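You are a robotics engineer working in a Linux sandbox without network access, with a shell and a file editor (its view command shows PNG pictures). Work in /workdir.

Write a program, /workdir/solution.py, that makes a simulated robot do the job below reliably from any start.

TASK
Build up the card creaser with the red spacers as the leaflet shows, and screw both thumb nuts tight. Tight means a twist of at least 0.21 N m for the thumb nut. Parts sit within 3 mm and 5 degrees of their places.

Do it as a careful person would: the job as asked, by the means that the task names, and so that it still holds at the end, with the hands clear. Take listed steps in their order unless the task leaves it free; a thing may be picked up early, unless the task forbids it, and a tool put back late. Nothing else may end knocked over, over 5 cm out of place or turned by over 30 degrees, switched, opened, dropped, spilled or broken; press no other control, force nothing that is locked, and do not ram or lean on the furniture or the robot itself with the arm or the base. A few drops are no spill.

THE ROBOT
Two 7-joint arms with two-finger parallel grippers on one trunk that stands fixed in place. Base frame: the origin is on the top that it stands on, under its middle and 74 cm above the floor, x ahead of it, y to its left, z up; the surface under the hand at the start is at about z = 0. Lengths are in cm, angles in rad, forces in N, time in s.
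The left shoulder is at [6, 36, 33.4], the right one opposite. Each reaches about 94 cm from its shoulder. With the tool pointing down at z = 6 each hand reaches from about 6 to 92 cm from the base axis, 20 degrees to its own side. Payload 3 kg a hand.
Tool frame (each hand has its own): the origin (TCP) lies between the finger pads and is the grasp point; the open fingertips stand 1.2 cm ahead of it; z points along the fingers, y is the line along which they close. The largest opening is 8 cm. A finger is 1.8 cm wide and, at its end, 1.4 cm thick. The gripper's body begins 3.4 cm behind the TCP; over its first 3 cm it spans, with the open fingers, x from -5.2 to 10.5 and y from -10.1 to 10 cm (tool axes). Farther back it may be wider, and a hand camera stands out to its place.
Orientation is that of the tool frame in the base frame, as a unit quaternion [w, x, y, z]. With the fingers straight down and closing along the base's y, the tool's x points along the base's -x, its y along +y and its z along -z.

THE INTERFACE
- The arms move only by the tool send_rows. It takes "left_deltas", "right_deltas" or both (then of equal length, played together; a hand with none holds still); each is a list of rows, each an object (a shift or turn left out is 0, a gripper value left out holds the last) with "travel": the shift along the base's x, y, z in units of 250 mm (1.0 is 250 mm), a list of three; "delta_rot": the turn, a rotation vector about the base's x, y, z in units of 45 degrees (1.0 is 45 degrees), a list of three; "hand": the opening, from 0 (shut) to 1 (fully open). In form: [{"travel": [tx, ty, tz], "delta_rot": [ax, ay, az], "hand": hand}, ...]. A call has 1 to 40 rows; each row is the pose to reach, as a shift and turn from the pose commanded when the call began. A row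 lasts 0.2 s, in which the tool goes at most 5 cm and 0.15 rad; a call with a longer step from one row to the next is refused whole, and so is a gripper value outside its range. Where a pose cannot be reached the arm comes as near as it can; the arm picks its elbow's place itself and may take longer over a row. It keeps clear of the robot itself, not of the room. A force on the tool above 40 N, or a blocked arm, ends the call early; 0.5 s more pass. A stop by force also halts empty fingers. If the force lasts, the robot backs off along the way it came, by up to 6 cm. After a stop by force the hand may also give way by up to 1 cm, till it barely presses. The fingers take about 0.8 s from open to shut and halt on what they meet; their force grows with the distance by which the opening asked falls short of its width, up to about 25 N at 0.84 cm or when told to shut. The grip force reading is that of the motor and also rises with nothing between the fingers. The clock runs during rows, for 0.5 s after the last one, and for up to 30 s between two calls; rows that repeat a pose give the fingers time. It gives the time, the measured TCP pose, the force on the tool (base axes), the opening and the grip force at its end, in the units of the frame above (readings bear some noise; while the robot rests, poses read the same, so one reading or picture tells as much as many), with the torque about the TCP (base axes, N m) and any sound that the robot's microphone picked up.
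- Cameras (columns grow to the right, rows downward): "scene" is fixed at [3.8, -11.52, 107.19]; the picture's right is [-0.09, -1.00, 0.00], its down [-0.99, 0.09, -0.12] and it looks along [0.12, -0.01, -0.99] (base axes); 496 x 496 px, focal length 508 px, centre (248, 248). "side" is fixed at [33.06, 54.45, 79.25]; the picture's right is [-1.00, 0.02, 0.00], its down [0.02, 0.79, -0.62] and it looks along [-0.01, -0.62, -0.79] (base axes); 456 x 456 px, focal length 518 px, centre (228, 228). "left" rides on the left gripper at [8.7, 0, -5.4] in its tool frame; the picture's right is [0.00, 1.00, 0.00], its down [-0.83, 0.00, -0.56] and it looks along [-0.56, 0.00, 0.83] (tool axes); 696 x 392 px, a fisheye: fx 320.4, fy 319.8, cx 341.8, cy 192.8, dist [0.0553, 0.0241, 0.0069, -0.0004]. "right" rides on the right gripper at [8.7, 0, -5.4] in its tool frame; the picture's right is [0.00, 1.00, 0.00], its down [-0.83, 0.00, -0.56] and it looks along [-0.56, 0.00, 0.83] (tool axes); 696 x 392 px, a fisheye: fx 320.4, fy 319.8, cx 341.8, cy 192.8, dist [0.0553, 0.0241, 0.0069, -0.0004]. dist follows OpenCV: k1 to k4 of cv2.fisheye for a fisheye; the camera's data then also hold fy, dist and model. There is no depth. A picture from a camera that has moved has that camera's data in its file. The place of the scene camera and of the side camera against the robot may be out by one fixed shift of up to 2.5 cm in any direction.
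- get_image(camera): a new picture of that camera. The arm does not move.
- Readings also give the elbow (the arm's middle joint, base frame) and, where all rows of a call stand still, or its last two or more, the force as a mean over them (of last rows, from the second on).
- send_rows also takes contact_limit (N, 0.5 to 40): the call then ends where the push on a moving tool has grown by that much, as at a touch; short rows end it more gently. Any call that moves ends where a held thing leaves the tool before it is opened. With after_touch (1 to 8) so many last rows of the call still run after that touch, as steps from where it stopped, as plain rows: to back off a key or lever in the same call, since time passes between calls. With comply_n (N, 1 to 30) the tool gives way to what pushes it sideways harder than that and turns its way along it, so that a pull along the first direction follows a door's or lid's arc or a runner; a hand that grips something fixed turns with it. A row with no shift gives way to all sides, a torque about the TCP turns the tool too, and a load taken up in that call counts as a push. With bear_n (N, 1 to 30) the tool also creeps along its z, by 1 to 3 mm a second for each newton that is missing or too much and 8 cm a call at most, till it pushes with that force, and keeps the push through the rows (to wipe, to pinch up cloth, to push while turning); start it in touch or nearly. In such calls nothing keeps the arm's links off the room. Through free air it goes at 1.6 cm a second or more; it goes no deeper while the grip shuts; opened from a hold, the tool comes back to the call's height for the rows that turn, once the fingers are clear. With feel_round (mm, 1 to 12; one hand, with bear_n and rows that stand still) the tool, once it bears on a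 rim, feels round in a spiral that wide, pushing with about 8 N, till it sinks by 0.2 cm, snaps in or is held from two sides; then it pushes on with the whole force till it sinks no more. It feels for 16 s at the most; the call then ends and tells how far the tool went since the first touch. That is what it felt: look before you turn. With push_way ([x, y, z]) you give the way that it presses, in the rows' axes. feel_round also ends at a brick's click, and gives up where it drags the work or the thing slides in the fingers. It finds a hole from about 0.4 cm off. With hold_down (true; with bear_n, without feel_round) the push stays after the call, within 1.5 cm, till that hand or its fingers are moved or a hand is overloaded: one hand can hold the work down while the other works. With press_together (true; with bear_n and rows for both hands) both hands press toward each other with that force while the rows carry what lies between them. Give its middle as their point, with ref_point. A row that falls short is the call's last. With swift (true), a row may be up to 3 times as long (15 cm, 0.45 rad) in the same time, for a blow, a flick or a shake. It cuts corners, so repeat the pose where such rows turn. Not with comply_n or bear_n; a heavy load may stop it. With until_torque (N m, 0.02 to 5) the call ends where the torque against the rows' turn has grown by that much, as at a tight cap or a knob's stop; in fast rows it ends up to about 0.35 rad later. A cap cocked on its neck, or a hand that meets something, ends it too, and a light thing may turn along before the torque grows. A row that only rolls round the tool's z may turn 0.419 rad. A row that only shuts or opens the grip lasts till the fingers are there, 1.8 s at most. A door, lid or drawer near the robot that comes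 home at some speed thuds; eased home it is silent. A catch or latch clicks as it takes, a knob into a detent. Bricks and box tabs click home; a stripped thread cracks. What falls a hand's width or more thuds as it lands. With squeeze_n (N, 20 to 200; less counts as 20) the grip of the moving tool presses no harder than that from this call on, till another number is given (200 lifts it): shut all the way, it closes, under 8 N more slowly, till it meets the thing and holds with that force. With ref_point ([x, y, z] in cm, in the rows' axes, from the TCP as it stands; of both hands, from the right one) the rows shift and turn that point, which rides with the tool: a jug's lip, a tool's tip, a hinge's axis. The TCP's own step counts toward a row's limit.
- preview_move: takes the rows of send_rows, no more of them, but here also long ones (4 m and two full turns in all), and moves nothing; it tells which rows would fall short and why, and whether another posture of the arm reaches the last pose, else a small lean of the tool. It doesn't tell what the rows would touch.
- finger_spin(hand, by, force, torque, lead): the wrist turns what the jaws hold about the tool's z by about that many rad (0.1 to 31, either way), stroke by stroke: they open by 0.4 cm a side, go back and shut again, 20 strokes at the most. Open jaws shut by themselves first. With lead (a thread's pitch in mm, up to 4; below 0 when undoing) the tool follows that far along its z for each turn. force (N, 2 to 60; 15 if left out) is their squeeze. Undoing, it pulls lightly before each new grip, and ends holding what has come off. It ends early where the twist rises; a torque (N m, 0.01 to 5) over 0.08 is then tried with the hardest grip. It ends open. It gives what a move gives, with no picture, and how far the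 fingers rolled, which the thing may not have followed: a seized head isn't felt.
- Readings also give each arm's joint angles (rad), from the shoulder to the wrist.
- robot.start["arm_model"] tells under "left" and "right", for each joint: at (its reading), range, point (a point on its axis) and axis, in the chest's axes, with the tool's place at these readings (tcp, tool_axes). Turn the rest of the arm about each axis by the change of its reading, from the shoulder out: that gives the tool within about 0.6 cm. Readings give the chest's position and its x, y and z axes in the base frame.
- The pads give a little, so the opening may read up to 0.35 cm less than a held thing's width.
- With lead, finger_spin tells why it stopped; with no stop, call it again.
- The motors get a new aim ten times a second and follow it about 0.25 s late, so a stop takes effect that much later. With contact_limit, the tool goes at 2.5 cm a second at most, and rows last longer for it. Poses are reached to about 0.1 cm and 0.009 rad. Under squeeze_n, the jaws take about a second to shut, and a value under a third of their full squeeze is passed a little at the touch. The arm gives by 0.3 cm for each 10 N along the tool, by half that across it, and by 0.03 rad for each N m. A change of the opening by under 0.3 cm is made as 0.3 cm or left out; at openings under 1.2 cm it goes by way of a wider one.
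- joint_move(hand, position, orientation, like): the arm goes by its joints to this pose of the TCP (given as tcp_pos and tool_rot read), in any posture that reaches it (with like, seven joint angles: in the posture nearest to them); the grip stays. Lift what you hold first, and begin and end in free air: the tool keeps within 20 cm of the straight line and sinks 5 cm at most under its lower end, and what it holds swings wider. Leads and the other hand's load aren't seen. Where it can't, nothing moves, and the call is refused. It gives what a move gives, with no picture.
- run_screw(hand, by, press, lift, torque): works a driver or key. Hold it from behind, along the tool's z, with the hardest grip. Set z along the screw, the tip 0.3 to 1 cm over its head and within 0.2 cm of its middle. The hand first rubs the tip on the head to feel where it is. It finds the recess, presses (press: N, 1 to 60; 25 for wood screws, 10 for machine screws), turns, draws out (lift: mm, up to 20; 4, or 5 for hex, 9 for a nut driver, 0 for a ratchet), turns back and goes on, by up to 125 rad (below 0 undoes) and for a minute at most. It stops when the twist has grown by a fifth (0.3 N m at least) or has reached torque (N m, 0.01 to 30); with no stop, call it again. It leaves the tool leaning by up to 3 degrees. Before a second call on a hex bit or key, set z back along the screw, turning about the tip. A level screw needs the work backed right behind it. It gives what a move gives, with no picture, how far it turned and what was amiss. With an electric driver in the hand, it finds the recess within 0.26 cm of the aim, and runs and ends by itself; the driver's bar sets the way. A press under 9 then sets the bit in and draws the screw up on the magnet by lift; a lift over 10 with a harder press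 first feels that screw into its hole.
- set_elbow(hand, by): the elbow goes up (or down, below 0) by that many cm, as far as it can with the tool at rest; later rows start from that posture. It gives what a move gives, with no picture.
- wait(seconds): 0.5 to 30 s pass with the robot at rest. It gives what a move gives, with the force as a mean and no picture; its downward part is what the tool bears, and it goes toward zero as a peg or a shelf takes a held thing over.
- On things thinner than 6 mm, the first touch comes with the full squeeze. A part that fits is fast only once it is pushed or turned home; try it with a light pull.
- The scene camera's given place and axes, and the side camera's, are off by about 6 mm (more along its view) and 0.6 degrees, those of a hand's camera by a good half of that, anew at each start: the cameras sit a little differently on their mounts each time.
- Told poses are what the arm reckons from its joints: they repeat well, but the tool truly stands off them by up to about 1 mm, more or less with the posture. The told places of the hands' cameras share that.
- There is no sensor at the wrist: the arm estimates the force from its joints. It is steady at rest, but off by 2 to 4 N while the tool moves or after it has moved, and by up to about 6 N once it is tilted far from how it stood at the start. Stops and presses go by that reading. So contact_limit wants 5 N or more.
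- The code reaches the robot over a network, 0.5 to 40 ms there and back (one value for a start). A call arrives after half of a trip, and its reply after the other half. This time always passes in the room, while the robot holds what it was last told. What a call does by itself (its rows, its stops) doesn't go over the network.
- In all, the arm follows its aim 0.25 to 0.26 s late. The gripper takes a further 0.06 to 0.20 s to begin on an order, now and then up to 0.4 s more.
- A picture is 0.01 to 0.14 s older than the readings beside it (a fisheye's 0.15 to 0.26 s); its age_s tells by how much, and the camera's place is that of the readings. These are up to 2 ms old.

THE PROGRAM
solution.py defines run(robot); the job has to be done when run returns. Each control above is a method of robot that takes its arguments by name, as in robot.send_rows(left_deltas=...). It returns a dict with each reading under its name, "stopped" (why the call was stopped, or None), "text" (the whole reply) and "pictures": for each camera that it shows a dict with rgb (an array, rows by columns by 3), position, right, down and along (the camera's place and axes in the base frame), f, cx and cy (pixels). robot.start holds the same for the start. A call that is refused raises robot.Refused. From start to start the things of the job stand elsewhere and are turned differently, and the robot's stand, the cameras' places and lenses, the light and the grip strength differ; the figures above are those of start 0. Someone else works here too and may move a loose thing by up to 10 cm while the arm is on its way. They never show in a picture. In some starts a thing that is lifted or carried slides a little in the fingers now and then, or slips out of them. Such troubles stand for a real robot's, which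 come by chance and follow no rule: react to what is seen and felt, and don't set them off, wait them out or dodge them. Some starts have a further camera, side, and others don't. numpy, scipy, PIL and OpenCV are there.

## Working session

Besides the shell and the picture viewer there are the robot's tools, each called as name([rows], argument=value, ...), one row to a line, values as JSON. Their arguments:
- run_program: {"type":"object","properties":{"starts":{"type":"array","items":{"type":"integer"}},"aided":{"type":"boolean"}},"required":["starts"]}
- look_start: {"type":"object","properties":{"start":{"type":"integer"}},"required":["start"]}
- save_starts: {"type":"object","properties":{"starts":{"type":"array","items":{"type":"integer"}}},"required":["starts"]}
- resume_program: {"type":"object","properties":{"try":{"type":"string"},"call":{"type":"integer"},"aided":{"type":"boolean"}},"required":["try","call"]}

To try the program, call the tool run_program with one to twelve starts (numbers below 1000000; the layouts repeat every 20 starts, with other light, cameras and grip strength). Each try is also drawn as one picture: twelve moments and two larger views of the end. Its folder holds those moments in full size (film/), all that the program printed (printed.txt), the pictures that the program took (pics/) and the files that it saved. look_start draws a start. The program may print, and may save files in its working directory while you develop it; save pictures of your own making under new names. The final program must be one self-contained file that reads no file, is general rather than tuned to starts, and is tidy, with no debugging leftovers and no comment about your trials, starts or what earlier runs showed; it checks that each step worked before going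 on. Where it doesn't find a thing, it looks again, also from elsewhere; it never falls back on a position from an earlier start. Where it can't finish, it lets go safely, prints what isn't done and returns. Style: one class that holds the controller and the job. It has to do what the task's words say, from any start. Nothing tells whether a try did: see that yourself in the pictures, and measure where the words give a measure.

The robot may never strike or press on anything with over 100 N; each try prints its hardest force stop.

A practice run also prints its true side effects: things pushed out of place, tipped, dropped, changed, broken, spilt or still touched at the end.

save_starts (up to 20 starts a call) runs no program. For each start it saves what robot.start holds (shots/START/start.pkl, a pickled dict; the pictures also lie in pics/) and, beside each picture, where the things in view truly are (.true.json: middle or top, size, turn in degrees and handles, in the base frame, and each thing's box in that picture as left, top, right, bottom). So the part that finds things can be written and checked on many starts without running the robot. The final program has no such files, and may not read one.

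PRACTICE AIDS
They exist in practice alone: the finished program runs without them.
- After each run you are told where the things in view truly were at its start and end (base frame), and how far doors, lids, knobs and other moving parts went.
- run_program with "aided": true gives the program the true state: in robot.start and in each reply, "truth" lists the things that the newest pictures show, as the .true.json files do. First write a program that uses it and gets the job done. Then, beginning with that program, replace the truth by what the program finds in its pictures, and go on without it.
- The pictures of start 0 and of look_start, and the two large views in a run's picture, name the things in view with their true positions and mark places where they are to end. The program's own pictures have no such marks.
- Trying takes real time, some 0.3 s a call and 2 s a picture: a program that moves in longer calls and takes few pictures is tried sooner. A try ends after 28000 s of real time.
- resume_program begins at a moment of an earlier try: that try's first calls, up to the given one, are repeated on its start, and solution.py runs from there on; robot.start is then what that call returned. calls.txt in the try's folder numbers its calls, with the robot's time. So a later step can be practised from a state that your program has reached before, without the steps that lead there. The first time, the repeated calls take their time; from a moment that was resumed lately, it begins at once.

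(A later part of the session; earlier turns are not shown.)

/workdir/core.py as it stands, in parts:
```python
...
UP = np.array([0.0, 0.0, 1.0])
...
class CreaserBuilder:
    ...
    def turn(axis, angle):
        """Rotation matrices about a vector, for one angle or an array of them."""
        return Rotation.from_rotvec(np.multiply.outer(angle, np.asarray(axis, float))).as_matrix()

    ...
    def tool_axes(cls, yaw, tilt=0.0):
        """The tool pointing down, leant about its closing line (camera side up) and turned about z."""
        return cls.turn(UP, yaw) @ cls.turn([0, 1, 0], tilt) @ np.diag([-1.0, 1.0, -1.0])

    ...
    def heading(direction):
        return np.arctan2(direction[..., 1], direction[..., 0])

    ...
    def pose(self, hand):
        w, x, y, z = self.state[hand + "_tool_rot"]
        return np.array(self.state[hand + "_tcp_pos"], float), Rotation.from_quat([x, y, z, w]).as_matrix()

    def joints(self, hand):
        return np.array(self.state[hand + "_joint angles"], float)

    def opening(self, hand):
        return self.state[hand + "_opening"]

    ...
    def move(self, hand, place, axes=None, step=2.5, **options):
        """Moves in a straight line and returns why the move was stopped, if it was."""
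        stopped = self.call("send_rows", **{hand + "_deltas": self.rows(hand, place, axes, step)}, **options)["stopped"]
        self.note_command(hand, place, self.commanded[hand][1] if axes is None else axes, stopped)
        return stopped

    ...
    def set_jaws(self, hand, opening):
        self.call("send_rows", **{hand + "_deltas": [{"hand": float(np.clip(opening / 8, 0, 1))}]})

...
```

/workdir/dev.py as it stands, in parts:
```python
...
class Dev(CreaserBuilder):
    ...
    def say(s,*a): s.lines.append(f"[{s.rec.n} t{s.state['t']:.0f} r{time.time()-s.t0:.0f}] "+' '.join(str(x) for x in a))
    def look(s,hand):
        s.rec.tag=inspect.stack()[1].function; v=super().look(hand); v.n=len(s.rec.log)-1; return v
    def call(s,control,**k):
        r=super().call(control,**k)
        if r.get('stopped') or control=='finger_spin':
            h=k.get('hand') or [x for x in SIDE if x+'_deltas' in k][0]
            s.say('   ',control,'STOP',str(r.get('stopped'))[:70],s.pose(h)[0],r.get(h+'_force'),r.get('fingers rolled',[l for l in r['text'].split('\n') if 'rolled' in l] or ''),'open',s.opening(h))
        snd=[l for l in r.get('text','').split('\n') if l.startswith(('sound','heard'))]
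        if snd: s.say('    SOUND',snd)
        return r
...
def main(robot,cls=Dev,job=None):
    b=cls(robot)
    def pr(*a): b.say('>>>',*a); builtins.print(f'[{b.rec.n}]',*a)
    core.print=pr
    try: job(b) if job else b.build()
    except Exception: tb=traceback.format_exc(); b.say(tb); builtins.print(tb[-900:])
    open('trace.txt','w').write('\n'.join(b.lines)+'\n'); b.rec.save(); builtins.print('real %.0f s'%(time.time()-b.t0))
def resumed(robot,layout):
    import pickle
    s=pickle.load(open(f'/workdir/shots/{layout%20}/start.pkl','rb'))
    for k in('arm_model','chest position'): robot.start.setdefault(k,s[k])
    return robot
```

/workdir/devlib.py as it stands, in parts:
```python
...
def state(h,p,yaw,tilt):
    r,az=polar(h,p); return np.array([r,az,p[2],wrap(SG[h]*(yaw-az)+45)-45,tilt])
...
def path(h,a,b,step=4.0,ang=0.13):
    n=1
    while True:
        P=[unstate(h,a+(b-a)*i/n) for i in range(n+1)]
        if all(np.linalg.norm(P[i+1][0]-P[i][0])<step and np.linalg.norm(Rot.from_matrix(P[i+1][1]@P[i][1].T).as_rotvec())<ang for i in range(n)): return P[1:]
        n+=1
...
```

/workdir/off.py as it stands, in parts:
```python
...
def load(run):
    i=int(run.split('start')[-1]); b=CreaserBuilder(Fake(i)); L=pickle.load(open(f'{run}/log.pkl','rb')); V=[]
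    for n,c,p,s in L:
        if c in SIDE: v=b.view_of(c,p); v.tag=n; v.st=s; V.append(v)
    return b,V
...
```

```bash
cd /workdir; awk -F'[[ ]' '{n=$2+0; if (n>=55 && n<=520) print}' runs/023_start47/trace.txt | cut -c1-170 | grep -v -E "SURVEY|fit take"
```

```text
[68 t84 r87] PICK roller [10.69 -0.29  0.8 ] right [225. -24.] gap 0.2
[77 t109 r98]     seek take 20 [10.55 -0.23  0.8 ] d [-1.32  0.69  0.  ] rot [0. 0. 0.] [0.9] 0.9
[84 t117 r103]   held [ 0.08 -0.04  1.4 ] open 5.47
[87 t120 r106]     fit inspect_hold [23] [12.5   1.83  7.15] d [ 0.   -0.66 -0.18] rot [ 0. -0.  0.] [0.77]
[88 t121 r108] >>> Setback: the roller slipped out of the fingers.
[110 t154 r138] PICK roller [13.08  1.3   0.8 ] left [225. -10.] gap 0.9
[119 t175 r147]     seek take 30 [13.1   1.33  0.8 ] d [0.21 0.33 0.  ] rot [0. 0. 0.] [0.84] 0.84
[126 t183 r153]   held [0.06 0.   0.78] open 5.47
[129 t186 r156]     fit inspect_hold [33] [13.89  2.15  7.56] d [0.   0.12 0.24] rot [-0. -0.  0.] [0.75]
[136 t198 r164]   SETDOWN [35.5  11.08  0.8 ]
[136 t198 r165] PICK collar [35.16  0.46  0.6 ] left [300.   0.] gap 1.8
[142 t206 r170]     seek take 34 [35.18  0.45  0.6 ] d [ 0.19 -0.15  0.  ] rot [0. 0. 0.] [0.75] 0.75
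[149 t213 r176]   held [-0.03  0.01  0.86] open 2.66
[155 t219 r183]     fit inspect_hold [37] [23.52 -0.08 16.27] d [-0.    0.39  0.16] rot [-0.  -0.3 -0. ] [0.78]
[157 t228 r189]   ON collar (0,) [23.51 -0.08 10.74] err [ 0.23 -0.62 78.46]
[158 t229 r190]     SOUND ['heard: thud']
[165 t237 r196]   SEAT collar ([0.3, -0.7, -1.3], [0.56, 0.7], 0.63)
[165 t237 r196] PICK collar [37.06 -8.23  0.6 ] right [60.  0.] gap 1.7
[172 t246 r201]     seek take 40 [37.06 -8.24  0.6 ] d [-0.01 -0.16  0.  ] rot [0. 0. 0.] [0.9] 0.9
[179 t254 r207]   held [-0.04 -0.03  0.79] open 2.66
[184 t259 r212]     fit inspect_hold [43] [23.46 -5.83 16.17] d [0.   0.15 0.34] rot [-0.  -0.4  0. ] [0.8]
[186 t268 r217]   ON collar (1,) [23.48 -5.82 10.73] err [ 0.16  0.15 79.24]
[194 t277 r224]   SEAT collar ([0.4, 0.3, -0.3], [0.59, 0.61], 0.6)
[194 t277 r224] PICK wheel [22.6  16.74  0.8 ] right [105.   0.] gap 3.2
[199 t283 r229]     seek take 46 [22.57 16.77  0.8 ] d [-0.28  0.3   0.  ] rot [0. 0. 0.] [0.84] 0.84
[206 t291 r235]   held [-0.01 -0.02  0.61] open 5.44
[211 t296 r240]     fit inspect_hold [49] [23.51 -0.05 16.35] d [ 0.   -0.05  0.06] rot [ 0.  -0.2  0. ] [0.83]
[213 t305 r246]   ON wheel (0,) [23.5  -0.04 10.74] err [ 0.39  0.01 67.69]
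[221 t314 r252]   SEAT wheel ([-0.1, 0.7, -0.6], [0.7, 0.69], 0.7)
[221 t314 r252] PICK roller [35.5  11.08  0.8 ] right [90.  0.] gap 2.4
[226 t319 r255]     seek take 52 [35.45 11.13  0.8 ] d [-0.42  0.54  0.  ] rot [0. 0. 0.] [0.84] 0.84
[233 t327 r261]   held [-0.06 -0.02  0.54] open 5.47
[238 t332 r266]     fit inspect_hold [55] [23.5  -5.85 16.47] d [-0.   -0.22 -0.38] rot [-0.  -0.3  0. ] [0.82]
[240 t342 r272]   ON roller (1,) [23.48 -5.81 10.81] err [ 0.06  0.38 68.59]
[248 t351 r279]   SEAT roller ([0.2, 0.6, -0.3], [0.57, 0.51], 0.54)
[248 t351 r279] PICK spacer [ 40.98 -44.54   2.4 ] right [15.  0.] gap 7.9
[253 t357 r282]     seek take 58 [ 40.9  -44.52   2.4 ] d [-0.8   0.18  0.  ] rot [0. 0. 0.] [0.82] 0.82
[260 t364 r288]   held [-0.03 -0.02  1.82] open 2.53
[265 t370 r295]     fit inspect_hold [61] [23.49 -0.03 18.01] d [ 0.   -0.3  -0.45] rot [ 0.  -0.1 -0. ] [0.9]
[267 t380 r302]   ON spacer (0,) [23.48 -0.11 10.67] err [ 0.13 -0.53 22.86]
[275 t388 r308]   SEAT spacer ([0.3, 0.4, -0.2], [0.74, 0.73], 0.62)
[275 t388 r308] PICK spacer [28.48 34.25  2.4 ] right [165. -20.] gap 1.5
[280 t394 r312]     seek take 64 [28.45 34.38  2.4 ] d [-0.35  1.29  0.  ] rot [0. 0. 0.] [0.91] 0.91
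[287 t402 r318]   held [ 0.54 -0.05  1.77] open 2.48
[290 t405 r321]     fit inspect_hold [67] [30.65 33.85  8.9 ] d [ 0.   -0.4   0.17] rot [-0.  1. -0.] [0.85]
[297 t416 r332]   SETDOWN [29.5  23.08  2.4 ]
[297 t416 r332] PICK spacer [29.5  23.08  2.4 ] right [105.   0.] gap 1.8
[301 t420 r334]     seek take 68 [29.47 23.04  2.4 ] d [-0.26 -0.32  0.  ] rot [0. 0. 0.] [0.76] 0.76
[308 t428 r340]   held [-0.02 -0.03  1.88] open 2.53
[313 t433 r345]     fit inspect_hold [71] [23.47 -5.8  17.94] d [ 0.   -0.17  0.71] rot [ 0.  0. -0.] [0.88]
[315 t443 r351]   ON spacer (1,) [23.51 -5.77 10.77] err [ 0.54  0.49 22.74]
[323 t451 r357]   SEAT spacer ([0.1, 0.6, -0.3], [0.7, 0.75], 0.38)
[323 t451 r359] PICK wheel [ 7.47 23.08  0.8 ] right [ 97. -24.] gap 0.4
[328 t458 r363]     seek take 74 [ 7.48 23.09  0.8 ] d [0.16 0.17 0.  ] rot [0. 0. 0.] [0.91] 0.91
[335 t466 r369]   held [-0.02  0.04  1.4 ] open 5.38
[336 t467 r369] >>> Setback: the wheel slipped out of the fingers.
[360 t503 r396] PICK wheel [ 6.93 22.2   0.8 ] right [105. -24.] gap 0.8
[367 t516 r402]     seek take 83 [ 6.95 22.16  0.8 ] d [ 0.23 -0.38  0.  ] rot [0. 0. 0.] [0.91] 0.91
[374 t524 r408]   held [-0.06  0.03  1.45] open 5.38
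[375 t526 r409] >>> Setback: the wheel slipped out of the fingers.
[399 t560 r436] PICK wheel [ 6.89 21.86  0.8 ] right [112. -24.] gap 1.1
[408 t578 r445]     seek take 92 [ 6.88 21.89  0.8 ] d [-0.1   0.31  0.  ] rot [0. 0. 0.] [0.93] 0.93
[415 t586 r451]   held [ 0.16 -0.08  1.55] open 5.33
[416 t588 r452] >>> Setback: the wheel slipped out of the fingers.
[440 t622 r477] PICK wheel [ 8.22 21.72  0.8 ] right [105. -20.] gap 0.9
[447 t634 r482]     seek take 101 [ 8.21 21.74  0.8 ] d [-0.12  0.17  0.  ] rot [0. 0. 0.] [0.91] 0.91
[454 t642 r487]   held [ 0.25 -0.02  0.75] open 5.35
[457 t644 r490]     fit inspect_hold [104] [ 8.84 19.55  7.31] d [-0.   -0.48  0.22] rot [-0.  0. -0.] [0.83]
[462 t652 r495]   SETDOWN [13.5  17.08  0.8 ]
[462 t652 r495] PICK wheel [13.5  17.08  0.8 ] right [120.   0.] gap 0.5
[467 t657 r498]     seek take 105 [13.52 17.14  0.8 ] d [0.25 0.67 0.  ] rot [0. 0. 0.] [0.82] 0.82
[474 t665 r504]   held [ 0.03 -0.05  0.63] open 5.37
[480 t672 r509]     fit inspect_hold [108] [23.44  0.01 16.39] d [ 0.    0.15 -0.53] rot [-0.  -0.1  0. ] [0.8]
[482 t681 r515]   ON wheel (0,) [23.47 -0.02 10.67] err [ 0.34 -0.1   2.8 ]
[490 t689 r520]   SEAT wheel ([0.1, 0.4, -0.2], [0.74, 0.73], 0.74)
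[490 t689 r521] PICK roller [  5.95 -12.95   0.8 ] left [165. -20.] gap 1.0
[498 t701 r527]     seek take 111 [  6.   -12.99   0.8 ] d [ 0.5  -0.35  0.  ] rot [0. 0. 0.] [0.93] 0.93
[505 t709 r533]   held [ 0.19 -0.01  0.77] open 5.49
[506 t710 r533] >>> Setback: the roller slipped out of the fingers.
```

```bash
cd /workdir; show(){ awk -F'[[ ]' -v a=$2 -v b=$3 '{n=$2+0; if (n>=a && n<=b) print}' runs/023_start$1/trace.txt | cut -c1-170 | grep -v -E "SURVEY${4}"; echo; }; show 42 430 500 "|fit take"; show 53 60 200 "|fit take"; show 53 545 660 "|fit take"; show 51 85 135; show 55 280 300; show 47 705 760
```

```text
[435 t575 r447]   SETDOWN [33.52  8.98  0.6 ]
[435 t575 r447] PICK collar [33.52  8.98  0.6 ] left [270.   0.] gap 3.6
[443 t585 r453]     seek take 92 [33.55  8.99  0.6 ] d [0.25 0.09 0.  ] rot [0. 0. 0.] [0.7] 0.7
[450 t592 r459]   held [-0.03  0.03  0.81] open 2.7
[451 t594 r460] >>> Setback: the collar slipped out of the fingers.
[473 t626 r482] PICK collar [32.18  9.21  0.6 ] left [270.   0.] gap 3.6
[478 t634 r486]     seek take 101 [32.27  9.24  0.6 ] d [0.91 0.32 0.  ] rot [0. 0. 0.] [0.73] 0.73
[485 t641 r492]   held [-0.01  0.04  0.8 ] open 2.64
[491 t648 r498]     fit inspect_hold [104] [23.56 -0.2  16.21] d [-0.    0.33  0.09] rot [0.  0.5 0. ] [0.79]
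[493 t655 r503]   ON collar (0,) [23.49 -0.17 12.03] err [ 0.07 -0.2   0.11]

[61 t77 r69] PICK bridge [31.46  0.4   0.5 ] left [255.   0.] gap 0.3
[69 t93 r77]     seek take 18 [31.49  0.38  0.5 ] d [ 0.29 -0.24  0.  ] rot [0.  0.  0.2] [0.87] 0.87
[76 t101 r83]   held [2.95 0.04 0.88] open 2.96
[79 t103 r86]     fit inspect_hold [21] [31.53  0.33  7.44] d [0.   0.19 0.27] rot [0.  0.1 0. ] [0.74]
[84 t112 r93]   SETDOWN [ 29.57 -11.02   0.5 ]
[84 t112 r97] PICK collar [12.12 12.51  0.6 ] right [30. 12.] gap 1.8
[93 t126 r105]     seek take 22 [12.07 12.49  0.6 ] d [-0.51 -0.21  0.  ] rot [0. 0. 0.] [0.88] 0.88
[100 t134 r111]   held [-0.2   0.    0.92] open 2.65
[103 t137 r114]     fit inspect_hold [25] [13.27 13.21  7.39] d [ 0.   -0.09 -0.25] rot [ 0. -0.  0.] [0.79]
[108 t145 r120]   SETDOWN [13.57 16.98  0.6 ]
[108 t145 r120] PICK collar [13.57 16.98  0.6 ] right [120.   0.] gap 0.6
[114 t154 r125]     seek take 26 [13.61 17.02  0.6 ] d [0.4  0.34 0.  ] rot [0. 0. 0.] [0.91] 0.91
[121 t162 r130]   held [ 0.01 -0.01  0.81] open 2.65
[127 t168 r136]     fit inspect_hold [29] [23.62  9.87 16.27] d [-0.   -0.45 -0.5 ] rot [ 0.  -0.2  0. ] [0.79]
[129 t178 r141]   ON collar (0,) [23.51  9.85 10.72] err [-0.38  0.1  78.92]
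[137 t186 r147]   SEAT collar ([0.0, -0.2, -0.4], [0.5, 0.58], 0.54)
[137 t186 r148] PICK collar [  8.2  -15.22   0.6 ] left [195. -20.] gap 1.5
[145 t198 r155]     seek take 32 [  8.23 -15.29   0.6 ] d [ 0.26 -0.69  0.  ] rot [0. 0. 0.] [0.85] 0.85
[152 t206 r161]   held [0.32 0.01 0.94] open 2.65
[153 t207 r162] >>> Setback: the collar slipped out of the fingers.
[176 t242 r190] PICK collar [  9.02 -15.17   0.6 ] left [210. -10.] gap 1.5
[184 t259 r198]     seek take 41 [  9.03 -15.22   0.6 ] d [ 0.13 -0.55  0.  ] rot [0. 0. 0.] [0.87] 0.87
[191 t267 r204]   held [0.13 0.04 0.87] open 2.69
[194 t269 r206]     fit inspect_hold [44] [ 10.12 -14.69   7.43] d [-0.    0.52 -0.14] rot [0.  0.2 0. ] [0.87]

[549 t758 r555]   SETDOWN [ 39.57 -17.02   0.6 ]
[549 t758 r555] PICK collar [ 39.57 -17.02   0.6 ] right [60.  0.] gap 3.3
[556 t765 r559]     seek take 113 [ 39.6  -17.11   0.6 ] d [ 0.32 -0.96  0.  ] rot [0. 0. 0.] [0.9] 0.9
[563 t773 r564]   held [-0.05  0.    0.82] open 2.65
[564 t774 r565] >>> Setback: the collar slipped out of the fingers.
[586 t805 r585] PICK collar [ 32.99 -12.16   0.6 ] right [0. 0.] gap 1.5
[591 t813 r588]     seek take 122 [ 32.96 -12.17   0.6 ] d [-0.34 -0.05  0.  ] rot [0. 0. 0.] [0.86] 0.86
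[598 t820 r593]   held [-0.02  0.03  0.75] open 2.69
[603 t826 r598]     fit inspect_hold [125] [23.63  4.08 16.18] d [ 0.   -0.4   0.42] rot [-0.  -0.6 -0. ] [0.83]
[605 t834 r602]   ON collar (1,) [23.53  4.14 12.03] err [-0.78  0.72  0.45]
[613 t842 r608]   SEAT collar ([0.1, -0.1, -0.5], [0.58, 0.56], 0.57)
[613 t842 r608] PICK bridge [ 29.56 -10.96   0.5 ] right [90.  0.] gap 2.9
[617 t847 r610]     seek take 128 [ 29.53 -11.04   0.5 ] d [-0.31 -0.78  0.  ] rot [0. 0. 0.] [0.85] 0.85
[624 t855 r615]   held [ 0.01 -0.02  0.89] open 2.92
[625 t856 r616] >>> Setback: the bridge slipped out of the fingers.
[647 t888 r636] PICK bridge [ 29.45 -10.98   0.5 ] right [91.  0.] gap 2.9
[652 t894 r641]     seek take 137 [ 29.43 -11.06   0.5 ] d [-0.2 -0.8  0. ] rot [0.  0.  0.4] [0.79] 0.79
[659 t902 r646]   held [-0.01 -0.01  0.91] open 2.92

[90 t120 r105]   SETDOWN [23.46 15.05  0.6 ]
[90 t120 r108] PICK collar [12.9 -4.9  0.6] right [150. -10.] gap 1.0
[96 t131 r114]     seek take 24 [12.99 -4.96  0.6 ] d [ 0.88 -0.55  0.  ] rot [0. 0. 0.] [0.81] 0.81
[100 t136 r117]     fit take [24, 25] [12.94 -4.93  0.55] d [-0.49  0.25 -0.55] rot [0. 0. 0.] [0.81 0.03]
[100 t136 r117]     fit take [25] [12.93 -4.99  0.58] d [-0.08 -0.6   0.34] rot [0. 0. 0.] [0.06]
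[101 t138 r118] >>> Setback: the collar is not between the fingers.
[124 t172 r145] PICK collar [12.94  1.29  0.6 ] left [225. -10.] gap 1.0
[130 t186 r151]     seek take 32 [12.99  1.29  0.6 ] d [ 0.49 -0.04  0.  ] rot [0. 0. 0.] [0.61] 0.61
[134 t191 r154]     fit take [32, 33] [12.98  1.28  0.59] d [-0.08 -0.03 -0.14] rot [0. 0. 0.] [0.61 0.84]
[134 t191 r154]     fit take [33] [13.   1.3  0.6] d [0.12 0.14 0.09] rot [0. 0. 0.] [0.84]

[281 t384 r295]     fit take [62, 63] [ 26.44 -28.04   2.38] d [ 0.08 -0.14 -0.22] rot [0. 0. 0.] [0.75 0.69]
[281 t384 r295]     fit take [63] [ 26.43 -28.02   2.38] d [-0.04  0.2   0.06] rot [0. 0. 0.] [0.69]
[284 t386 r298]     fit take [64] [ 26.46 -28.02   2.38] d [0.3  0.23 0.  ] rot [0. 0. 0.] [0.66]
[284 t386 r298]   held [0.59 0.02 1.69] open 2.51
[287 t388 r301]     fit inspect_hold [65] [ 25.83 -25.74   8.98] d [-0.    0.4  -0.32] rot [-0.   1.8  0. ] [0.78]
[287 t388 r301]     seek inspect_hold 65 [ 25.83 -25.77   8.96] d [-0.19  0.38 -0.09] rot [0. 1. 0.] [0.79] 0.0
[290 t395 r306]     send_rows STOP stopped in row 18 (left hand): the force on the tool changed by as muc [ 39.32 -17.04   4.18] [-0.1, 0.4, 0.3]  open 2.51
[292 t399 r308]   SETDOWN [ 39.53 -16.99   2.4 ]
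[292 t399 r308] PICK spacer [ 39.53 -16.99   2.4 ] right [60.  0.] gap 2.8
[299 t407 r313]     seek take 66 [ 39.34 -17.13   2.4 ] d [-1.94 -1.42  0.  ] rot [0. 0. 0.] [0.83] 0.83

[708 t1148 r808]     seek take 154 [ 15.24 -25.37   0.9 ] d [-0.11 -0.31  0.  ] rot [0. 0. 0.] [0.81] 0.81
[712 t1154 r811]     fit take [154, 155] [ 15.24 -25.38   0.95] d [-0.03 -0.04  0.53] rot [0. 0. 0.] [0.76 0.51]
[712 t1154 r811]     fit take [155] [ 15.24 -25.45   1.16] d [ 0.07 -0.7   2.09] rot [0. 0. 0.] [0.65]
[715 t1156 r814]     fit take [156] [ 15.29 -25.4    0.95] d [ 0.26 -0.26  0.  ] rot [0. 0. 0.] [0.53]
[715 t1156 r814]   held [-0.42 -0.01  0.55] open 2.66
[718 t1158 r817]     fit inspect_hold [157] [ 15.26 -20.55   5.93] d [0.   0.06 0.11] rot [-0. -2.  0.] [0.54]
[718 t1158 r818]     seek inspect_hold 157 [ 15.26 -20.56   5.98] d [ 0.54  0.04 -0.2 ] rot [-0.  -1.7  0. ] [0.6] 0.6
[724 t1170 r830]     send_rows STOP stopped in row 17 (right hand): the force on the tool changed by as mu [ 35.53 -11.9    2.49] [-0.6, 0.1, -1.4]  open 2.62
[725 t1171 r831]     send_rows STOP stopped in row 2 (right hand): the force on the tool changed by as muc [ 35.59 -11.81   2.51] [-2.7, -0.3, 0.5]  open 2.62
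[727 t1173 r832]   SETDOWN [ 35.5  -10.92   0.9 ]
[727 t1173 r832] PICK nut [ 35.5  -10.92   0.9 ] left [285.   0.] gap 2.6
[735 t1184 r838]     seek take 158 [ 35.34 -11.05   0.9 ] d [-1.61 -1.32  0.  ] rot [0. 0. 0.] [0.27] 0.27
[735 t1184 r838] >>> Setback: the nut is no longer where it was.
[757 t1218 r860] PICK nut [ 35.61 -12.06   0.9 ] left [210.   0.] gap 2.0
```

```bash
cd /workdir; cat exp3.py; ls runs | tail -20; cat runs/022_*/printed.txt | cut -c1-200 | head -70
```

```text
from dev import *
def job(b):
    h='right'; A=b.tool_axes(np.pi/2); C=np.array([23.5,9.85,16.3])
    def test():
        st=b.move(h,b.pose(h)[0]+.6*UP,step=.06,contact_limit=7); return st is not None
    def free():
        for k in range(4):
            b.move(h,b.pose(h)[0],b.turn(UP,.5)@b.pose(h)[1])
            if not test(): return k+1
        return None
    pts=sorted(product((-1.2,-.6,0,.6,1.2),repeat=2),key=lambda p:np.hypot(*p))
    for dx,dy in pts[:21]:
        P=C+[dx/10,dy/10,0]; b.swing_to(h,b.joints(h),P,A)
        b.move(h,P-1.8*UP,step=.13,contact_limit=9); at=b.pose(h)[0]; f=b.state[h+'_force']; c=test(); c2=None; n=None
        if not c:
            b.swing_to(h,b.joints(h),P,A); b.move(h,P-1.8*UP,step=.13,contact_limit=9)
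            b.call('send_rows',right_deltas=[{'delta_rot':[0,0,-.1*k/(np.pi/4)]} for k in range(1,9)],bear_n=5); b.commanded[h]=b.pose(h); at2=b.pose(h)[0]; c2=(test(),(at2-C+UP)*10)
        if c or c2[0]: n=free()
        b.move(h,b.pose(h)[0]+.7*UP,step=.2,contact_limit=10); b.swing_to(h,b.joints(h),P+.5*UP,A); b.look(h)
        t=min((t for t in b.state['truth'] if 'nut' in t['name']),key=lambda t:np.linalg.norm(t['centre']-P))
        b.say('TRY',(dx,dy),(at-C+UP)*10,'caught',c,c2,'freed',n,'in hand',(t['centre']-b.pose(h)[0])*10,b.opening(h))
        if (c or c2[0]) and n is None: break
018_start8
018_start9
019_start0
019_start3
020_start1
020_start12
020_start16
020_start5
020_start8
020_start9
021_start0
022_start1
023_start40
023_start42
023_start46
023_start47
023_start48
023_start51
023_start53
023_start55
real 370 s
```

```bash
cd /workdir; sed -n '595,606p' runs/023_start48/calls.txt | cut -c1-160; cat rec.py; cat > exp4.py <<'E'
from dev import *
import builtins
def job(b,h='left',C=np.array([23.5,-15.85,13.8])):
    P=builtins.print
    def nut():
        b.look(h); t=min((t for t in b.state['truth'] if 'nut' in t['name']),key=lambda t:np.linalg.norm(np.array(t['centre'])-C)); return round(float(t['yaw']),1),round(float(t['centre'][2]),3)
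    def tq():
        b.call('wait',seconds=.5); return np.array(b.state[h+'_torque'])
    def yaw(): return round(float(np.degrees(b.heading(b.pose(h)[1][:,0]))),1)
    r=b.call('finger_spin',hand=h,by=18,lead=1.25,torque=0.15); b.say('SPIN',r['text'][:900]); b.say('nut',nut(),b.pose(h)[0],b.joints(h))
    b.commanded[h]=b.pose(h); P0,A0=b.pose(h); P0=np.r_[C[:2],14.45]; A0=b.tool_axes(-np.pi/2+.3)
    for lim in (.2,.24,.24,.27,.27,.27,.3,.3):
        b.set_jaws(h,3.8); b.move(h,P0,A0); t00=tq(); b.set_jaws(h,0); t0=tq(); n0=nut(); y0=yaw(); o0=b.opening(h)
        r=b.call('send_rows',**{h+'_deltas':[{'delta_rot':[0,0,-.025*k/(np.pi/4)]} for k in range(1,31)]},until_torque=lim); t1=np.array(r[h+'_torque']); t2=tq(); b.commanded[h]=b.pose(h)
        b.say('LIM',lim,'open',t00[2],'shut',t0[2],'end',t1[2],'rest',t2,'F',b.state[h+'_force'],'hand',round(yaw()-y0,1),'nut',n0,nut(),'opening',o0,b.opening(h),'grip',b.state[h+'_grip_force'],bool(r['stopped']))
    for rep in range(2):
        b.set_jaws(h,3.8); b.move(h,P0,b.turn(UP,.26*rep)@A0); b.set_jaws(h,0); t0=tq(); y0=yaw(); out=[]
        for k in range(14):
            b.move(h,P0,b.turn(UP,-.05)@b.commanded[h][1]); out.append((round(yaw()-y0),round(float(tq()[2]),2),b.opening(h)))
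        b.say('STEP',t0[2],out,nut())
    b.set_jaws(h,3.8)
E
cat > solution.py <<'E'
import sys; sys.path.insert(0,'/workdir')
import dev,exp4
def run(robot): dev.main(dev.resumed(robot,48),job=exp4.job)
E
```

```text
595 954.6 s joint_move
596 957.1 s send_rows
597 959.2 s send_rows
598 961.5 s send_rows
599 1023.6 s finger_spin
600 1100.0 s finger_spin
601 1148.5 s finger_spin
602 1199.2 s finger_spin
603 1239.7 s finger_spin
604 1252.8 s finger_spin
605 1294.3 s finger_spin
606 1319.5 s finger_spin
import pickle, time, numpy as np
class Rec:
    "robot proxy that logs pictures and calls"
    def __init__(s,robot): s.r=robot; s.start=robot.start; s.Refused=robot.Refused; s.log=[]; s.calls=[]; s.tag=''; s.st=dict(robot.start); s.n=0; s.info=None
    def __getattr__(s,name):
        f=getattr(s.r,name)
        def g(**kw):
            t=time.time(); s.n+=1
            try: r=f(**kw)
            except s.Refused as e: s.calls.append((name,kw,{'refused':str(e)},time.time()-t)); raise
            s.st.update(r); lite={k:v for k,v in s.st.items() if k not in('pictures','arm_model')}
            s.calls.append((name,kw,{k:v for k,v in r.items() if k not in('pictures','truth')},time.time()-t))
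            if name=='get_image': s.log.append((s.tag,kw['camera'],r['pictures'][kw['camera']],{**lite,'call':s.n,'info':s.info() if s.info else None}))
            return r
        return g
    def save(s): pickle.dump(s.log,open('log.pkl','wb')); pickle.dump(s.calls,open('calls.pkl','wb'))
```

resume_program(try="023_start48", call=599, aided=true)

```text
start 48: the program ran to its end; ended at 1247 s after 160 calls; force stops 0; side effects: none; picture: runs/024_start48/film.png
truly, at the start (base frame, cm): steel collar middle [38.4, -1.5, 0.6], turned 107.0 degrees; creasing wheel middle [23.3, 11.3, 0.8], turned 1.0 degrees; long spacer middle [33.6, 17.5, 2.4], turned 90.0 degrees; creasing wheel middle [11.3, -13.0, 0.8], turned -83.0 degrees; steel collar middle [32.1, -10.9, 0.6], turned -82.0 degrees; steel collar middle [23.1, 1.5, 0.6], turned 34.0 degrees; rubber roller middle [42.3, -43.4, 0.8], turned -173.0 degrees; long spacer middle [32.8, -36.9, 2.4], turned 96.0 degrees; rubber roller middle [32.3, -28.1, 0.8], turned -15.0 degrees; steel collar middle [32.4, -0.2, 0.6], turned -161.0 degrees; shaft bridge middle [20.5, -33.5, 0.5], turned -169.0 degrees; thumb nut middle [44.9, 17.6, 0.9], turned 16.0 degrees; thumb nut middle [16.5, 4.1, 0.9], turned -50.0 degrees; creaser leaflet middle [57.6, -14.5, 13.3], turned -91.0 degrees; short spacer middle [25.0, -45.0, 1.6], turned -90.0 degrees
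truly, at the end (base frame, cm): steel collar middle [23.5, -15.9, 11.2], turned 62.0 degrees; creasing wheel middle [23.5, -10.1, 3.4], turned 15.0 degrees; long spacer middle [23.5, -10.2, 6.6], turned 75.0 degrees; creasing wheel middle [23.5, -10.1, 9.8], turned -114.0 degrees; steel collar middle [23.5, -10.2, 2.0], turned -25.0 degrees; steel collar middle [23.5, -15.9, 2.0], turned 51.0 degrees; rubber roller middle [23.5, -15.9, 9.8], turned 111.0 degrees; long spacer middle [23.5, -15.9, 6.6], turned 97.0 degrees; rubber roller middle [23.5, -15.9, 3.4], turned 1.0 degrees; steel collar middle [23.5, -10.1, 11.2], turned -162.0 degrees; shaft bridge middle [23.4, -13.0, 12.4], turned 90.0 degrees; thumb nut middle [23.5, -15.9, 13.8], turned -107.0 degrees; thumb nut middle [23.5, -10.2, 13.8], turned -106.0 degrees; short spacer middle [25.0, -45.0, 1.6], turned -90.0 degrees; creaser leaflet middle [57.6, -14.5, 13.3], turned -91.0 degrees; short spacer middle [25.0, 19.0, 1.6], turned -90.0 degrees
real 215 s
```

```bash
cd /workdir; grep -v "STOP" runs/024_start48/trace.txt | cut -c1-420; python - <<'E'
import pickle
c=pickle.load(open('runs/024_start48/calls.pkl','rb'))
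print(c[0][2]['text'])
for n,k,r,t in c:
    if 'until_torque' in k: print(r['text'][:600]); break
E
```

```text
[1 t1091 r47] SPIN t: 1090.6
left_tcp_pos: [23.49, -15.85, 14.61]
left_tool_rot: [0.003, 0.819, 0.574, -0.005]
left_force: [0.7, -0.9, 0.2]
left_mean force: [0.83, -1.11, 0.04]
left_torque: [0.28, 0.4, 0.0]
left_opening: 4.17
left_grip_force: 0.0
left_joint angles: [0.621, 0.34, 0.614, 2.231, -0.312, 0.644, -0.457]
left_elbow: [17.0, 22.3, 60.9]
right_tcp_pos: [37.02, -45.96, 46.01]
right_tool_rot: [0.0, -0.001, 1.0, 0.0]
right_force: [1.5, 0.2, 0.6]
right_mean force: [1.5, 0.18, 0.61]
right_torque: [0.02, 0.0, -0.06]
right_opening: 6.59
right_grip_force: 0.0
right_joint angles: [-0.298, -0.74, -0.009, 2.41, -0.005, 1.473, -0.305]
right_elbow: [-8.6, -31.6, 62.31]
chest position: [-0.01, -0.02, 33.4]
chest axes: [[1.0, 0.0, 0.0], [0.0, 1.0, 0.0], [0.0, 0.0, 1.0]]
fingers rolled: 13.596
strokes: 7
stopped: the twist at the wrist rose to the torque asked for
[3 t1092 r49] nut (-96.0, 13.8) [ 23.49 -15.85  14.61] [ 0.62  0.34  0.61  2.23 -0.31  0.64 -0.46]
[14 t1103 r60] LIM 0.2 open -0.08 shut -0.09 end -0.47 rest [ 0.19  0.26 -0.32] F [0.5, 1.1, 0.9] hand -8.2 nut (-96.0, 13.8) (-97.0, 13.8) opening 2.73 2.65 grip 24.4 True
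[25 t1113 r70] LIM 0.24 open -0.32 shut -0.34 end -0.4 rest [ 0.19  0.21 -0.49] F [0.1, 2.0, 2.8] hand -9.3 nut (-97.0, 13.8) (-98.0, 13.8) opening 2.73 2.65 grip 24.1 True
[36 t1124 r82] LIM 0.24 open -0.02 shut -0.09 end -0.23 rest [ 0.15  0.35 -0.15] F [0.6, -0.4, -0.4] hand -9.2 nut (-98.0, 13.8) (-98.0, 13.8) opening 2.73 2.65 grip 24.0 True
[47 t1134 r93] LIM 0.27 open 0.0 shut -0.12 end -0.14 rest [0.14 0.26 0.09] F [0.8, 0.4, 0.9] hand -9.4 nut (-98.0, 13.8) (-97.0, 13.8) opening 2.73 2.65 grip 24.1 True
[58 t1146 r105] LIM 0.27 open 0.01 shut -0.05 end -0.25 rest [ 0.36  0.2  -0.22] F [0.5, -0.9, 0.5] hand -17.9 nut (-97.0, 13.8) (-104.0, 13.8) opening 2.73 2.65 grip 24.4 True
[69 t1158 r118] LIM 0.27 open -0.08 shut -0.06 end -0.16 rest [ 0.2   0.35 -0.14] F [1.4, 0.6, 0.4] hand -17.4 nut (-104.0, 13.8) (-104.0, 13.8) opening 2.73 2.65 grip 23.5 True
[80 t1170 r131] LIM 0.3 open -0.04 shut 0.08 end -0.14 rest [ 0.22  0.32 -0.07] F [0.0, 0.5, 0.5] hand -17.0 nut (-104.0, 13.8) (-104.0, 13.8) opening 2.73 2.65 grip 24.4 True
[91 t1186 r148] LIM 0.3 open 0.0 shut -0.06 end -0.03 rest [ 0.11  0.3  -0.01] F [1.5, -0.6, -0.4] hand -43.3 nut (-104.0, 13.8) (-105.0, 13.8) opening 2.73 2.69 grip 24.3 False
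[125 t1216 r182] STEP 0.08 [(-3, -0.04, 2.73), (-6, -0.04, 2.73), (-9, -0.12, 2.73), (-12, -0.09, 2.69), (-14, -0.07, 2.69), (-17, -0.08, 2.65), (-19, 0.01, 2.65), (-22, 0.13, 2.69), (-25, 0.02, 2.73), (-28, 0.13, 2.73), (-31, 0.2, 2.73), (-34, 0.17, 2.73), (-37, -0.18, 2.73), (-40, -0.11, 2.73)] (-106.0, 13.8)
[159 t1246 r214] STEP -0.16 [(-2, -0.18, 2.65), (-5, 0.13, 2.65), (-8, 0.0, 2.69), (-11, -0.11, 2.73), (-14, -0.23, 2.73), (-16, 0.03, 2.73), (-20, 0.08, 2.73), (-22, -0.09, 2.73), (-25, -0.17, 2.73), (-28, 0.04, 2.69), (-31, -0.17, 2.69), (-34, 0.22, 2.65), (-36, 0.3, 2.69), (-39, 0.22, 2.69)] (-107.0, 13.8)
t: 1090.6
left_tcp_pos: [23.49, -15.85, 14.61]
left_tool_rot: [0.003, 0.819, 0.574, -0.005]
left_force: [0.7, -0.9, 0.2]
left_mean force: [0.83, -1.11, 0.04]
left_torque: [0.28, 0.4, 0.0]
left_opening: 4.17
left_grip_force: 0.0
left_joint angles: [0.621, 0.34, 0.614, 2.231, -0.312, 0.644, -0.457]
left_elbow: [17.0, 22.3, 60.9]
right_tcp_pos: [37.02, -45.96, 46.01]
right_tool_rot: [0.0, -0.001, 1.0, 0.0]
right_force: [1.5, 0.2, 0.6]
right_mean force: [1.5, 0.18, 0.61]
right_torque: [0.02, 0.0, -0.06]
right_opening: 6.59
right_grip_force: 0.0
right_joint angles: [-0.298, -0.74, -0.009, 2.41, -0.005, 1.473, -0.305]
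right_elbow: [-8.6, -31.6, 62.31]
chest position: [-0.01, -0.02, 33.4]
chest axes: [[1.0, 0.0, 0.0], [0.0, 1.0, 0.0], [0.0, 0.0, 1.0]]
fingers rolled: 13.596
strokes: 7
stopped: the twist at the wrist rose to the torque asked for
t: 1101.2
left_tcp_pos: [23.49, -15.8, 14.5]
left_tool_rot: [0.0, 0.651, 0.759, 0.0]
left_force: [1.0, -0.4, -0.4]
left_torque: [0.14, 0.39, -0.47]
left_opening: 2.65
left_grip_force: 23.9
left_joint angles: [0.71, 0.326, 0.529, 2.227, -0.271, 0.648, 0.017]
left_elbow: [16.09, 21.81, 60.99]
right_tcp_pos: [37.02, -45.96, 46.01]
right_tool_rot: [0.0, -0.001, 1.0, 0.0]
right_force: [1.5, 0.3, 0.6]
right_torque: [0.01, 0.0, -0.06]
right_opening: 6.59
right_grip_force: 0.0
right_joint angles: [-0.298, -0.74, -0.009, 2.41, -0.005, 1.473, -0.305]
right_elbow: [-8.6, -31.6, 62.31]
left joints allow a
```

```bash
cd /workdir; cat exp2.py | head -60; for d in runs/0{0,1}*; do echo "$d $(wc -l < $d/calls.txt) $(grep -c finger_spin $d/calls.txt)"; done | awk '$3>0'
```

```text
from dev import *
def job(b):
    b.park(); rows=[]
    for hand in SIDE:
        b.make_way_for(hand); S=SIDE[hand]; o=b.other(hand)
        for x,yaw,z in [(9,150,17),(14,-120,17),(14,-180,17),(19,-120,17),(24,-120,17),(24,-180,17),(24,-60,17),(29,-120,17),(19,-120,26),(34,-120,17)]:
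            axes=b.tool_axes(np.radians(S*yaw)); hub=np.array([max(x,22),0,30.]); 
            b.travel(hand,hub,axes)
            for y in np.arange(-2,-46,-2.):
                P=np.array([x,S*y,z]); (j,),(ok,)=b.inverse(hand,P[None],axes[None])
                if not ok: b.say(hand,x,yaw,z,y,'unreachable'); break
                ob=b.arm_balls(o,b.joints(o)[None])[0]; boxes=[*HAND_BOXES,*b.finger_boxes(b.opening(hand))]
                g=[b.box_gap(P[None],axes[None],boxes,B)[0] for B in (b.trunk_balls(),ob)]+[b.arm_gap(hand,j[None],B)[0] for B in(b.trunk_balls(),ob)]
                if min(g)<-1: b.say(hand,x,yaw,z,y,'model stop',np.array(g)); break
                if y>-10 and x>20: continue
                if y==-10 and x>20: b.swing_to(hand,j,np.r_[P[:2],26],axes)
                try: b.swing_to(hand,j,P,axes); rows.append((hand,j,b.joints(o),True))
                except Refusal as e:
                    rows.append((hand,j,b.joints(o),False))
                    t=b.call('preview_move',**{hand+'_deltas':b.rows(hand,P,axes,1)})['text']
                    b.say(hand,x,yaw,z,y,'REFUSED',j,np.array(g),str(e)[-40:],'|',t[:330].replace('\n',' ')); break
            p=b.commanded[hand][0]; b.move(hand,np.r_[p[0]+3,p[1]*.5,27],step=3)
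    pickle.dump(rows,open('rows.pkl','wb'))
runs/007_start0 206 3
runs/010_start0 316 2
runs/011_start0 351 7
runs/012_start0 562 4bash: runs/002_start5/calls.txt: No such file or directory
grep: runs/002_start5/calls.txt: No such file or directory
bash: runs/016_start6/calls.txt: No such file or directory
grep: runs/016_start6/calls.txt: No such file or directory
```

```bash
cd /workdir; for d in 007_start0 010_start0 011_start0 012_start0; do echo "== $d"; ls runs/$d | tr '\n' ' '; cut -c1-260 runs/$d/printed.txt | tail -32; done
```

```text
== 007_start0
calls.txt film film.png log.pkl pics printed.txt solution.py nut grip 203.1 [13.75, -14.26, 1.53] F [0.6, 0.4, -1.8] Tz -0.04 o 2.73 24.9 ['stops so far: 1, the hardest at 40 N']
hover 210.8 [23.5, -0.1, 15.08] F [2.3, 2.7, -0.3] Tz 0.02 o 2.7 25.6 ['stops so far: 1, the hardest at 40 N']
{'name': 'thumb nut', 'centre': [23.5, -0.2, 14.5], 'size': [2.8, 2.8, 1.8], 'yaw': 39.0, 'tilt': 0, 'foot_top_z': [13.6, 15.4]}
STOPPED stopped in row 2 (left hand): the force on the tool changed by as much as was asked; the commanded pose now lies on the row's line, as far along as the tool got
SHORT left [23.48  -0.125 14.   ] [23.5  -0.13 15.03] 0.00468780030622431 t: 211.7
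left_tcp_pos: [23.5, -0.13, 15.03]
left_tool_rot: [0.001, 0.708, 0.707, -0.002]
left_force: [1.7, -1.2, -1.6]
left_torque: [-0.14, 0.05, -0.04]
left_opening: 2.7
left_grip_force: 24.8
left_joint angles: [-0.031, -0.199, 1.216, 2.71, 0.38, 0.531, -0.726]
left_elbow: [2.81, 28.2, 64.91]
right_tcp_pos: [40.01, -46.0, 44.98]
right_tool_rot: [0.0, 0.0, 1.0, 0.0]
right_force: [-3.9, -0.3, -1.3]
right_torque: [0.09, -0.4, -0.19]
right_opening: 8.0
right_grip_force: 0.0
right_joint angles: [-0.248, -0.651, -0.03, 2.379, -0.017, 1.414, -0.267]
right_elbow: [-6.29, -33.22, 63.51]
left joints al
down 211.7 [23.5, -0.13, 15.03] F [1.7, -1.2, -1.6] Tz -0.04 o 2.7 24.8 ['stops so far: 1, the hardest at 40 N', "stopped in row 2 (left hand): the force on the tool changed by as much as was asked; the commanded pose now lies on the row's line, as far along a
{'name': 'thumb nut', 'centre': [23.5, -0.1, 14.5], 'size': [2.8, 2.8, 1.8], 'yaw': 41.0, 'tilt': 0, 'foot_top_z': [13.6, 15.4]}
spin 275.2 [23.49, -0.18, 14.68] F [1.3, -1.4, -2.2] Tz -0.12 o 4.18 0.0 ['stops so far: 1, the hardest at 40 N', 'fingers rolled: 18.5', 'strokes: 7']
STOPPED the twist at the wrist rose to the torque asked for
spin 350.1 [23.53, -0.11, 14.45] F [0.1, 0.2, -0.3] Tz -0.04 o 4.21 0.1 ['stops so far: 1, the hardest at 40 N', 'fingers rolled: 13.98', 'strokes: 8', 'stopped: the twist at the wrist rose to the torque asked for']
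STOPPED the twist at the wrist rose to the torque asked for
spin 365.9 [23.53, -0.12, 14.45] F [-0.1, 0.7, -0.4] Tz -0.23 o 4.21 0.1 ['stops so far: 1, the hardest at 40 N', 'fingers rolled: 0.925', 'strokes: 2', 'stopped: the twist at the wrist rose to the torque asked for']
open 367.2 [23.53, -0.12, 14.45] F [-0.1, 0.5, -0.5] Tz -0.22 o 3.71 0.0 ['stops so far: 1, the hardest at 40 N']
up 369.4 [23.48, -0.12, 20.02] F [1.3, -0.4, -3.1] Tz -0.17 o 3.71 0.0 ['stops so far: 1, the hardest at 40 N']
{'name': 'thumb nut', 'centre': [23.5, -0.1, 13.8], 'size': [2.8, 2.8, 1.8], 'yaw': -34.0, 'tilt': 0, 'foot_top_z': [12.9, 14.7]}
== 010_start0
calls.txt film film.png log.pkl pics printed.txt solution.py grip 286.2 [13.73, -14.2, 1.51] F [-0.4, 1.2, -0.5] Tz -0.01 o 2.7 25.1 []
[ 0.03 -0.06 -0.58] {'name': 'thumb nut', 'centre': [23.5, -0.2, 16.0], 'size': [2.8, 2.8, 1.8], 'yaw': 81.0, 'tilt': 0, 'foot_top_z': [15.1, 16.9]}
0 0 297.2 [23.49, -0.13, 15.08] F [0.2, -0.9, 0.6] Tz 0.14 o 2.7 24.5 ['stopped in row 5 (left hand): the force on the tool changed ']
      [23.5, -0.1, 14.5] 0
0.1 0 301.4 [23.5, -0.06, 15.26] F [-4.3, 0.3, -0.3] Tz -0.14 o 2.67 24.8 ['stopped in row 4 (left hand): the force on the tool changed ']
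      [23.5, -0.2, 14.5] 0
0 0.2 305.6 [23.49, -0.05, 15.31] F [-0.9, -0.2, -0.2] Tz -0.12 o 2.67 25.2 ['stopped in row 5 (left hand): the force on the tool changed ']
      [23.5, -0.1, 14.5] 0
0.3 0 309.3 [23.5, -0.06, 15.31] F [-1.2, -0.1, -0.2] Tz -0.15 o 2.67 24.8 ['stopped in row 3 (left hand): the force on the tool changed ']
      [23.5, -0.2, 14.5] 0
0.12 0.08 313.4 [23.51, -0.06, 15.32] F [-4.3, 0.1, 0.6] Tz -0.15 o 2.67 25.3 ['stopped in row 4 (left hand): the force on the tool changed ']
      [23.5, -0.1, 14.5] 0
spin 377.7 [23.53, -0.19, 14.91] F [-0.7, -0.3, -1.5] Tz -0.07 o 4.18 0.1 ['fingers rolled: 19.373', 'strokes: 7']
None []
      [23.5, -0.2, 14.1] 0 44.0
spin 446.2 [23.53, -0.13, 14.75] F [0.3, -0.5, -1.4] Tz -0.06 o 4.18 0.1 ['fingers rolled: 13.073', 'strokes: 7', 'stopped: the twist at the wrist rose to the torque asked for']
the twist at the wrist rose to the torque asked for []
      [23.5, -0.1, 13.8] 0 -6.0
(np.float64(-111.59985977013879), np.float64(-0.5457050759082694)) [-0.67, 0.389, 1.674, 2.686, -0.721, 0.609, -0.316]
== 011_start0
calls.txt film film.png pics printed.txt solution.py [0.11, 0.13, -0.07] -111.6005946620969 (-6.0, 13.8)
0 0.07 -111.8 
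1 0.25 -111.9 (-6.0, 13.8)
2 0.11 -112.6 
3 0.23 -113.2 (-6.0, 13.8)
4 0.16 -113.8 
5 0.04 -113.9 (-7.0, 13.8)
6 0.23 -114.5 
7 0.08 -115.0 (-7.0, 13.8)
8 0.08 -115.6 
9 0.06 -116.2 (-8.0, 13.8)
10 -0.02 -116.4 
11 0.14 -117.0 (-8.0, 13.8)
12 0.17 -117.6 
13 0.2 -118.1 (-8.0, 13.8)
spin 0.3 511.4 [23.65, -0.15, 14.66] F [0.4, -0.2, -1.2] Tz -0.05 o 4.18 0.1 ['fingers rolled: 4.171', 'strokes: 7', 'stopped: the twist at the wrist rose to the torque asked for']
(-10.0, 13.8)
spin 0.4 540.6 [23.58, -0.12, 14.72] F [0.1, 0.2, 0.4] Tz -0.07 o 4.23 0.1 ['fingers rolled: 2.164', 'strokes: 4', 'stopped: the twist at the wrist rose to the torque asked for']
(-10.0, 13.8)
spin 0.5 580.5 [23.57, -0.11, 14.75] F [-1.1, 1.7, -1.5] Tz -0.07 o 4.29 0.2 ['fingers rolled: 6.004', 'strokes: 6']
(-11.0, 13.8)
spin 0.7 609.4 [23.48, -0.2, 14.72] F [0.4, 0.5, -0.9] Tz -0.16 o 4.23 0.0 ['fingers rolled: 6.004', 'strokes: 4']
(-12.0, 13.8)
spin 1.0 636.2 [23.55, -0.14, 14.66] F [0.7, 1.2, -0.8] Tz -0.06 o 4.23 0.0 ['fingers rolled: 3.176', 'strokes: 4', 'stopped: it turns too hard, or the strokes slip, at about 0.']
(-12.0, 13.8)
== 012_start0
calls.txt film film.png pics printed.txt solution.py 1 Tz -0.253 0.11 hand -107.0 (-2.0, 13.8)
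1 Tz -0.155 0.09 hand -91.8 (13.0, 13.8)
1 Tz -0.047 0.07 hand -76.6 (28.0, 13.8)
-0.5 Tz -0.105 0.07 hand -84.7 (20.0, 13.8)
-0.5 Tz -0.095 0.07 hand -92.3 (13.0, 13.8)
-0.5 Tz -0.044 0.08 hand -100.1 (5.0, 13.8)
-0.5 Tz 0.088 0.05 hand -108.0 (-2.0, 13.8)
-0.5 Tz 0.198 0.07 hand -115.8 (-8.0, 13.8)
-0.5 Tz 0.182 0.06 hand -124.2 (-9.0, 13.8)
-0.5 Tz 0.138 0.05 hand -132.0 (-10.0, 13.8)
-0.5 Tz 0.056 0.08 hand -140.2 (-10.0, 13.8)
-0.5 Tz 0.126 0.17 hand -147.7 (-11.0, 13.8)
-0.5 Tz 0.158 0.1 hand -156.0 (-12.0, 13.8)
None
(-12.0, 13.8)
None
(-12.0, 13.8)

right_tcp_pos: [39.99, -46.0, 44.96]
right_tool_rot: [0.0, 0.0, 1.0, 0.0]
right_force: [-0.7, 0.3, -2.5]
right_mean force: [-0.7, 0.39, -2.56]
right_torque: [0.06, -0.04, -0.21]
right_opening: 8.0
right_grip_force: 0.1
right_joint angles: [-0.246, -0.651, -0.031, 2.379, -0.017, 1.414, -0.267]
right_elbow: [-6.31, -33.19, 63.51]
chest position: [-0.02, 0.01, 33.4]
chest axes: [[1.0, 0.0, 0.0], [0.0, 1.0, 0.0], [0.0, 0.0, 1.0]]
stops so far: 1, the hardest at 40 N
fingers rolled: 3.997
strokes: 5
```

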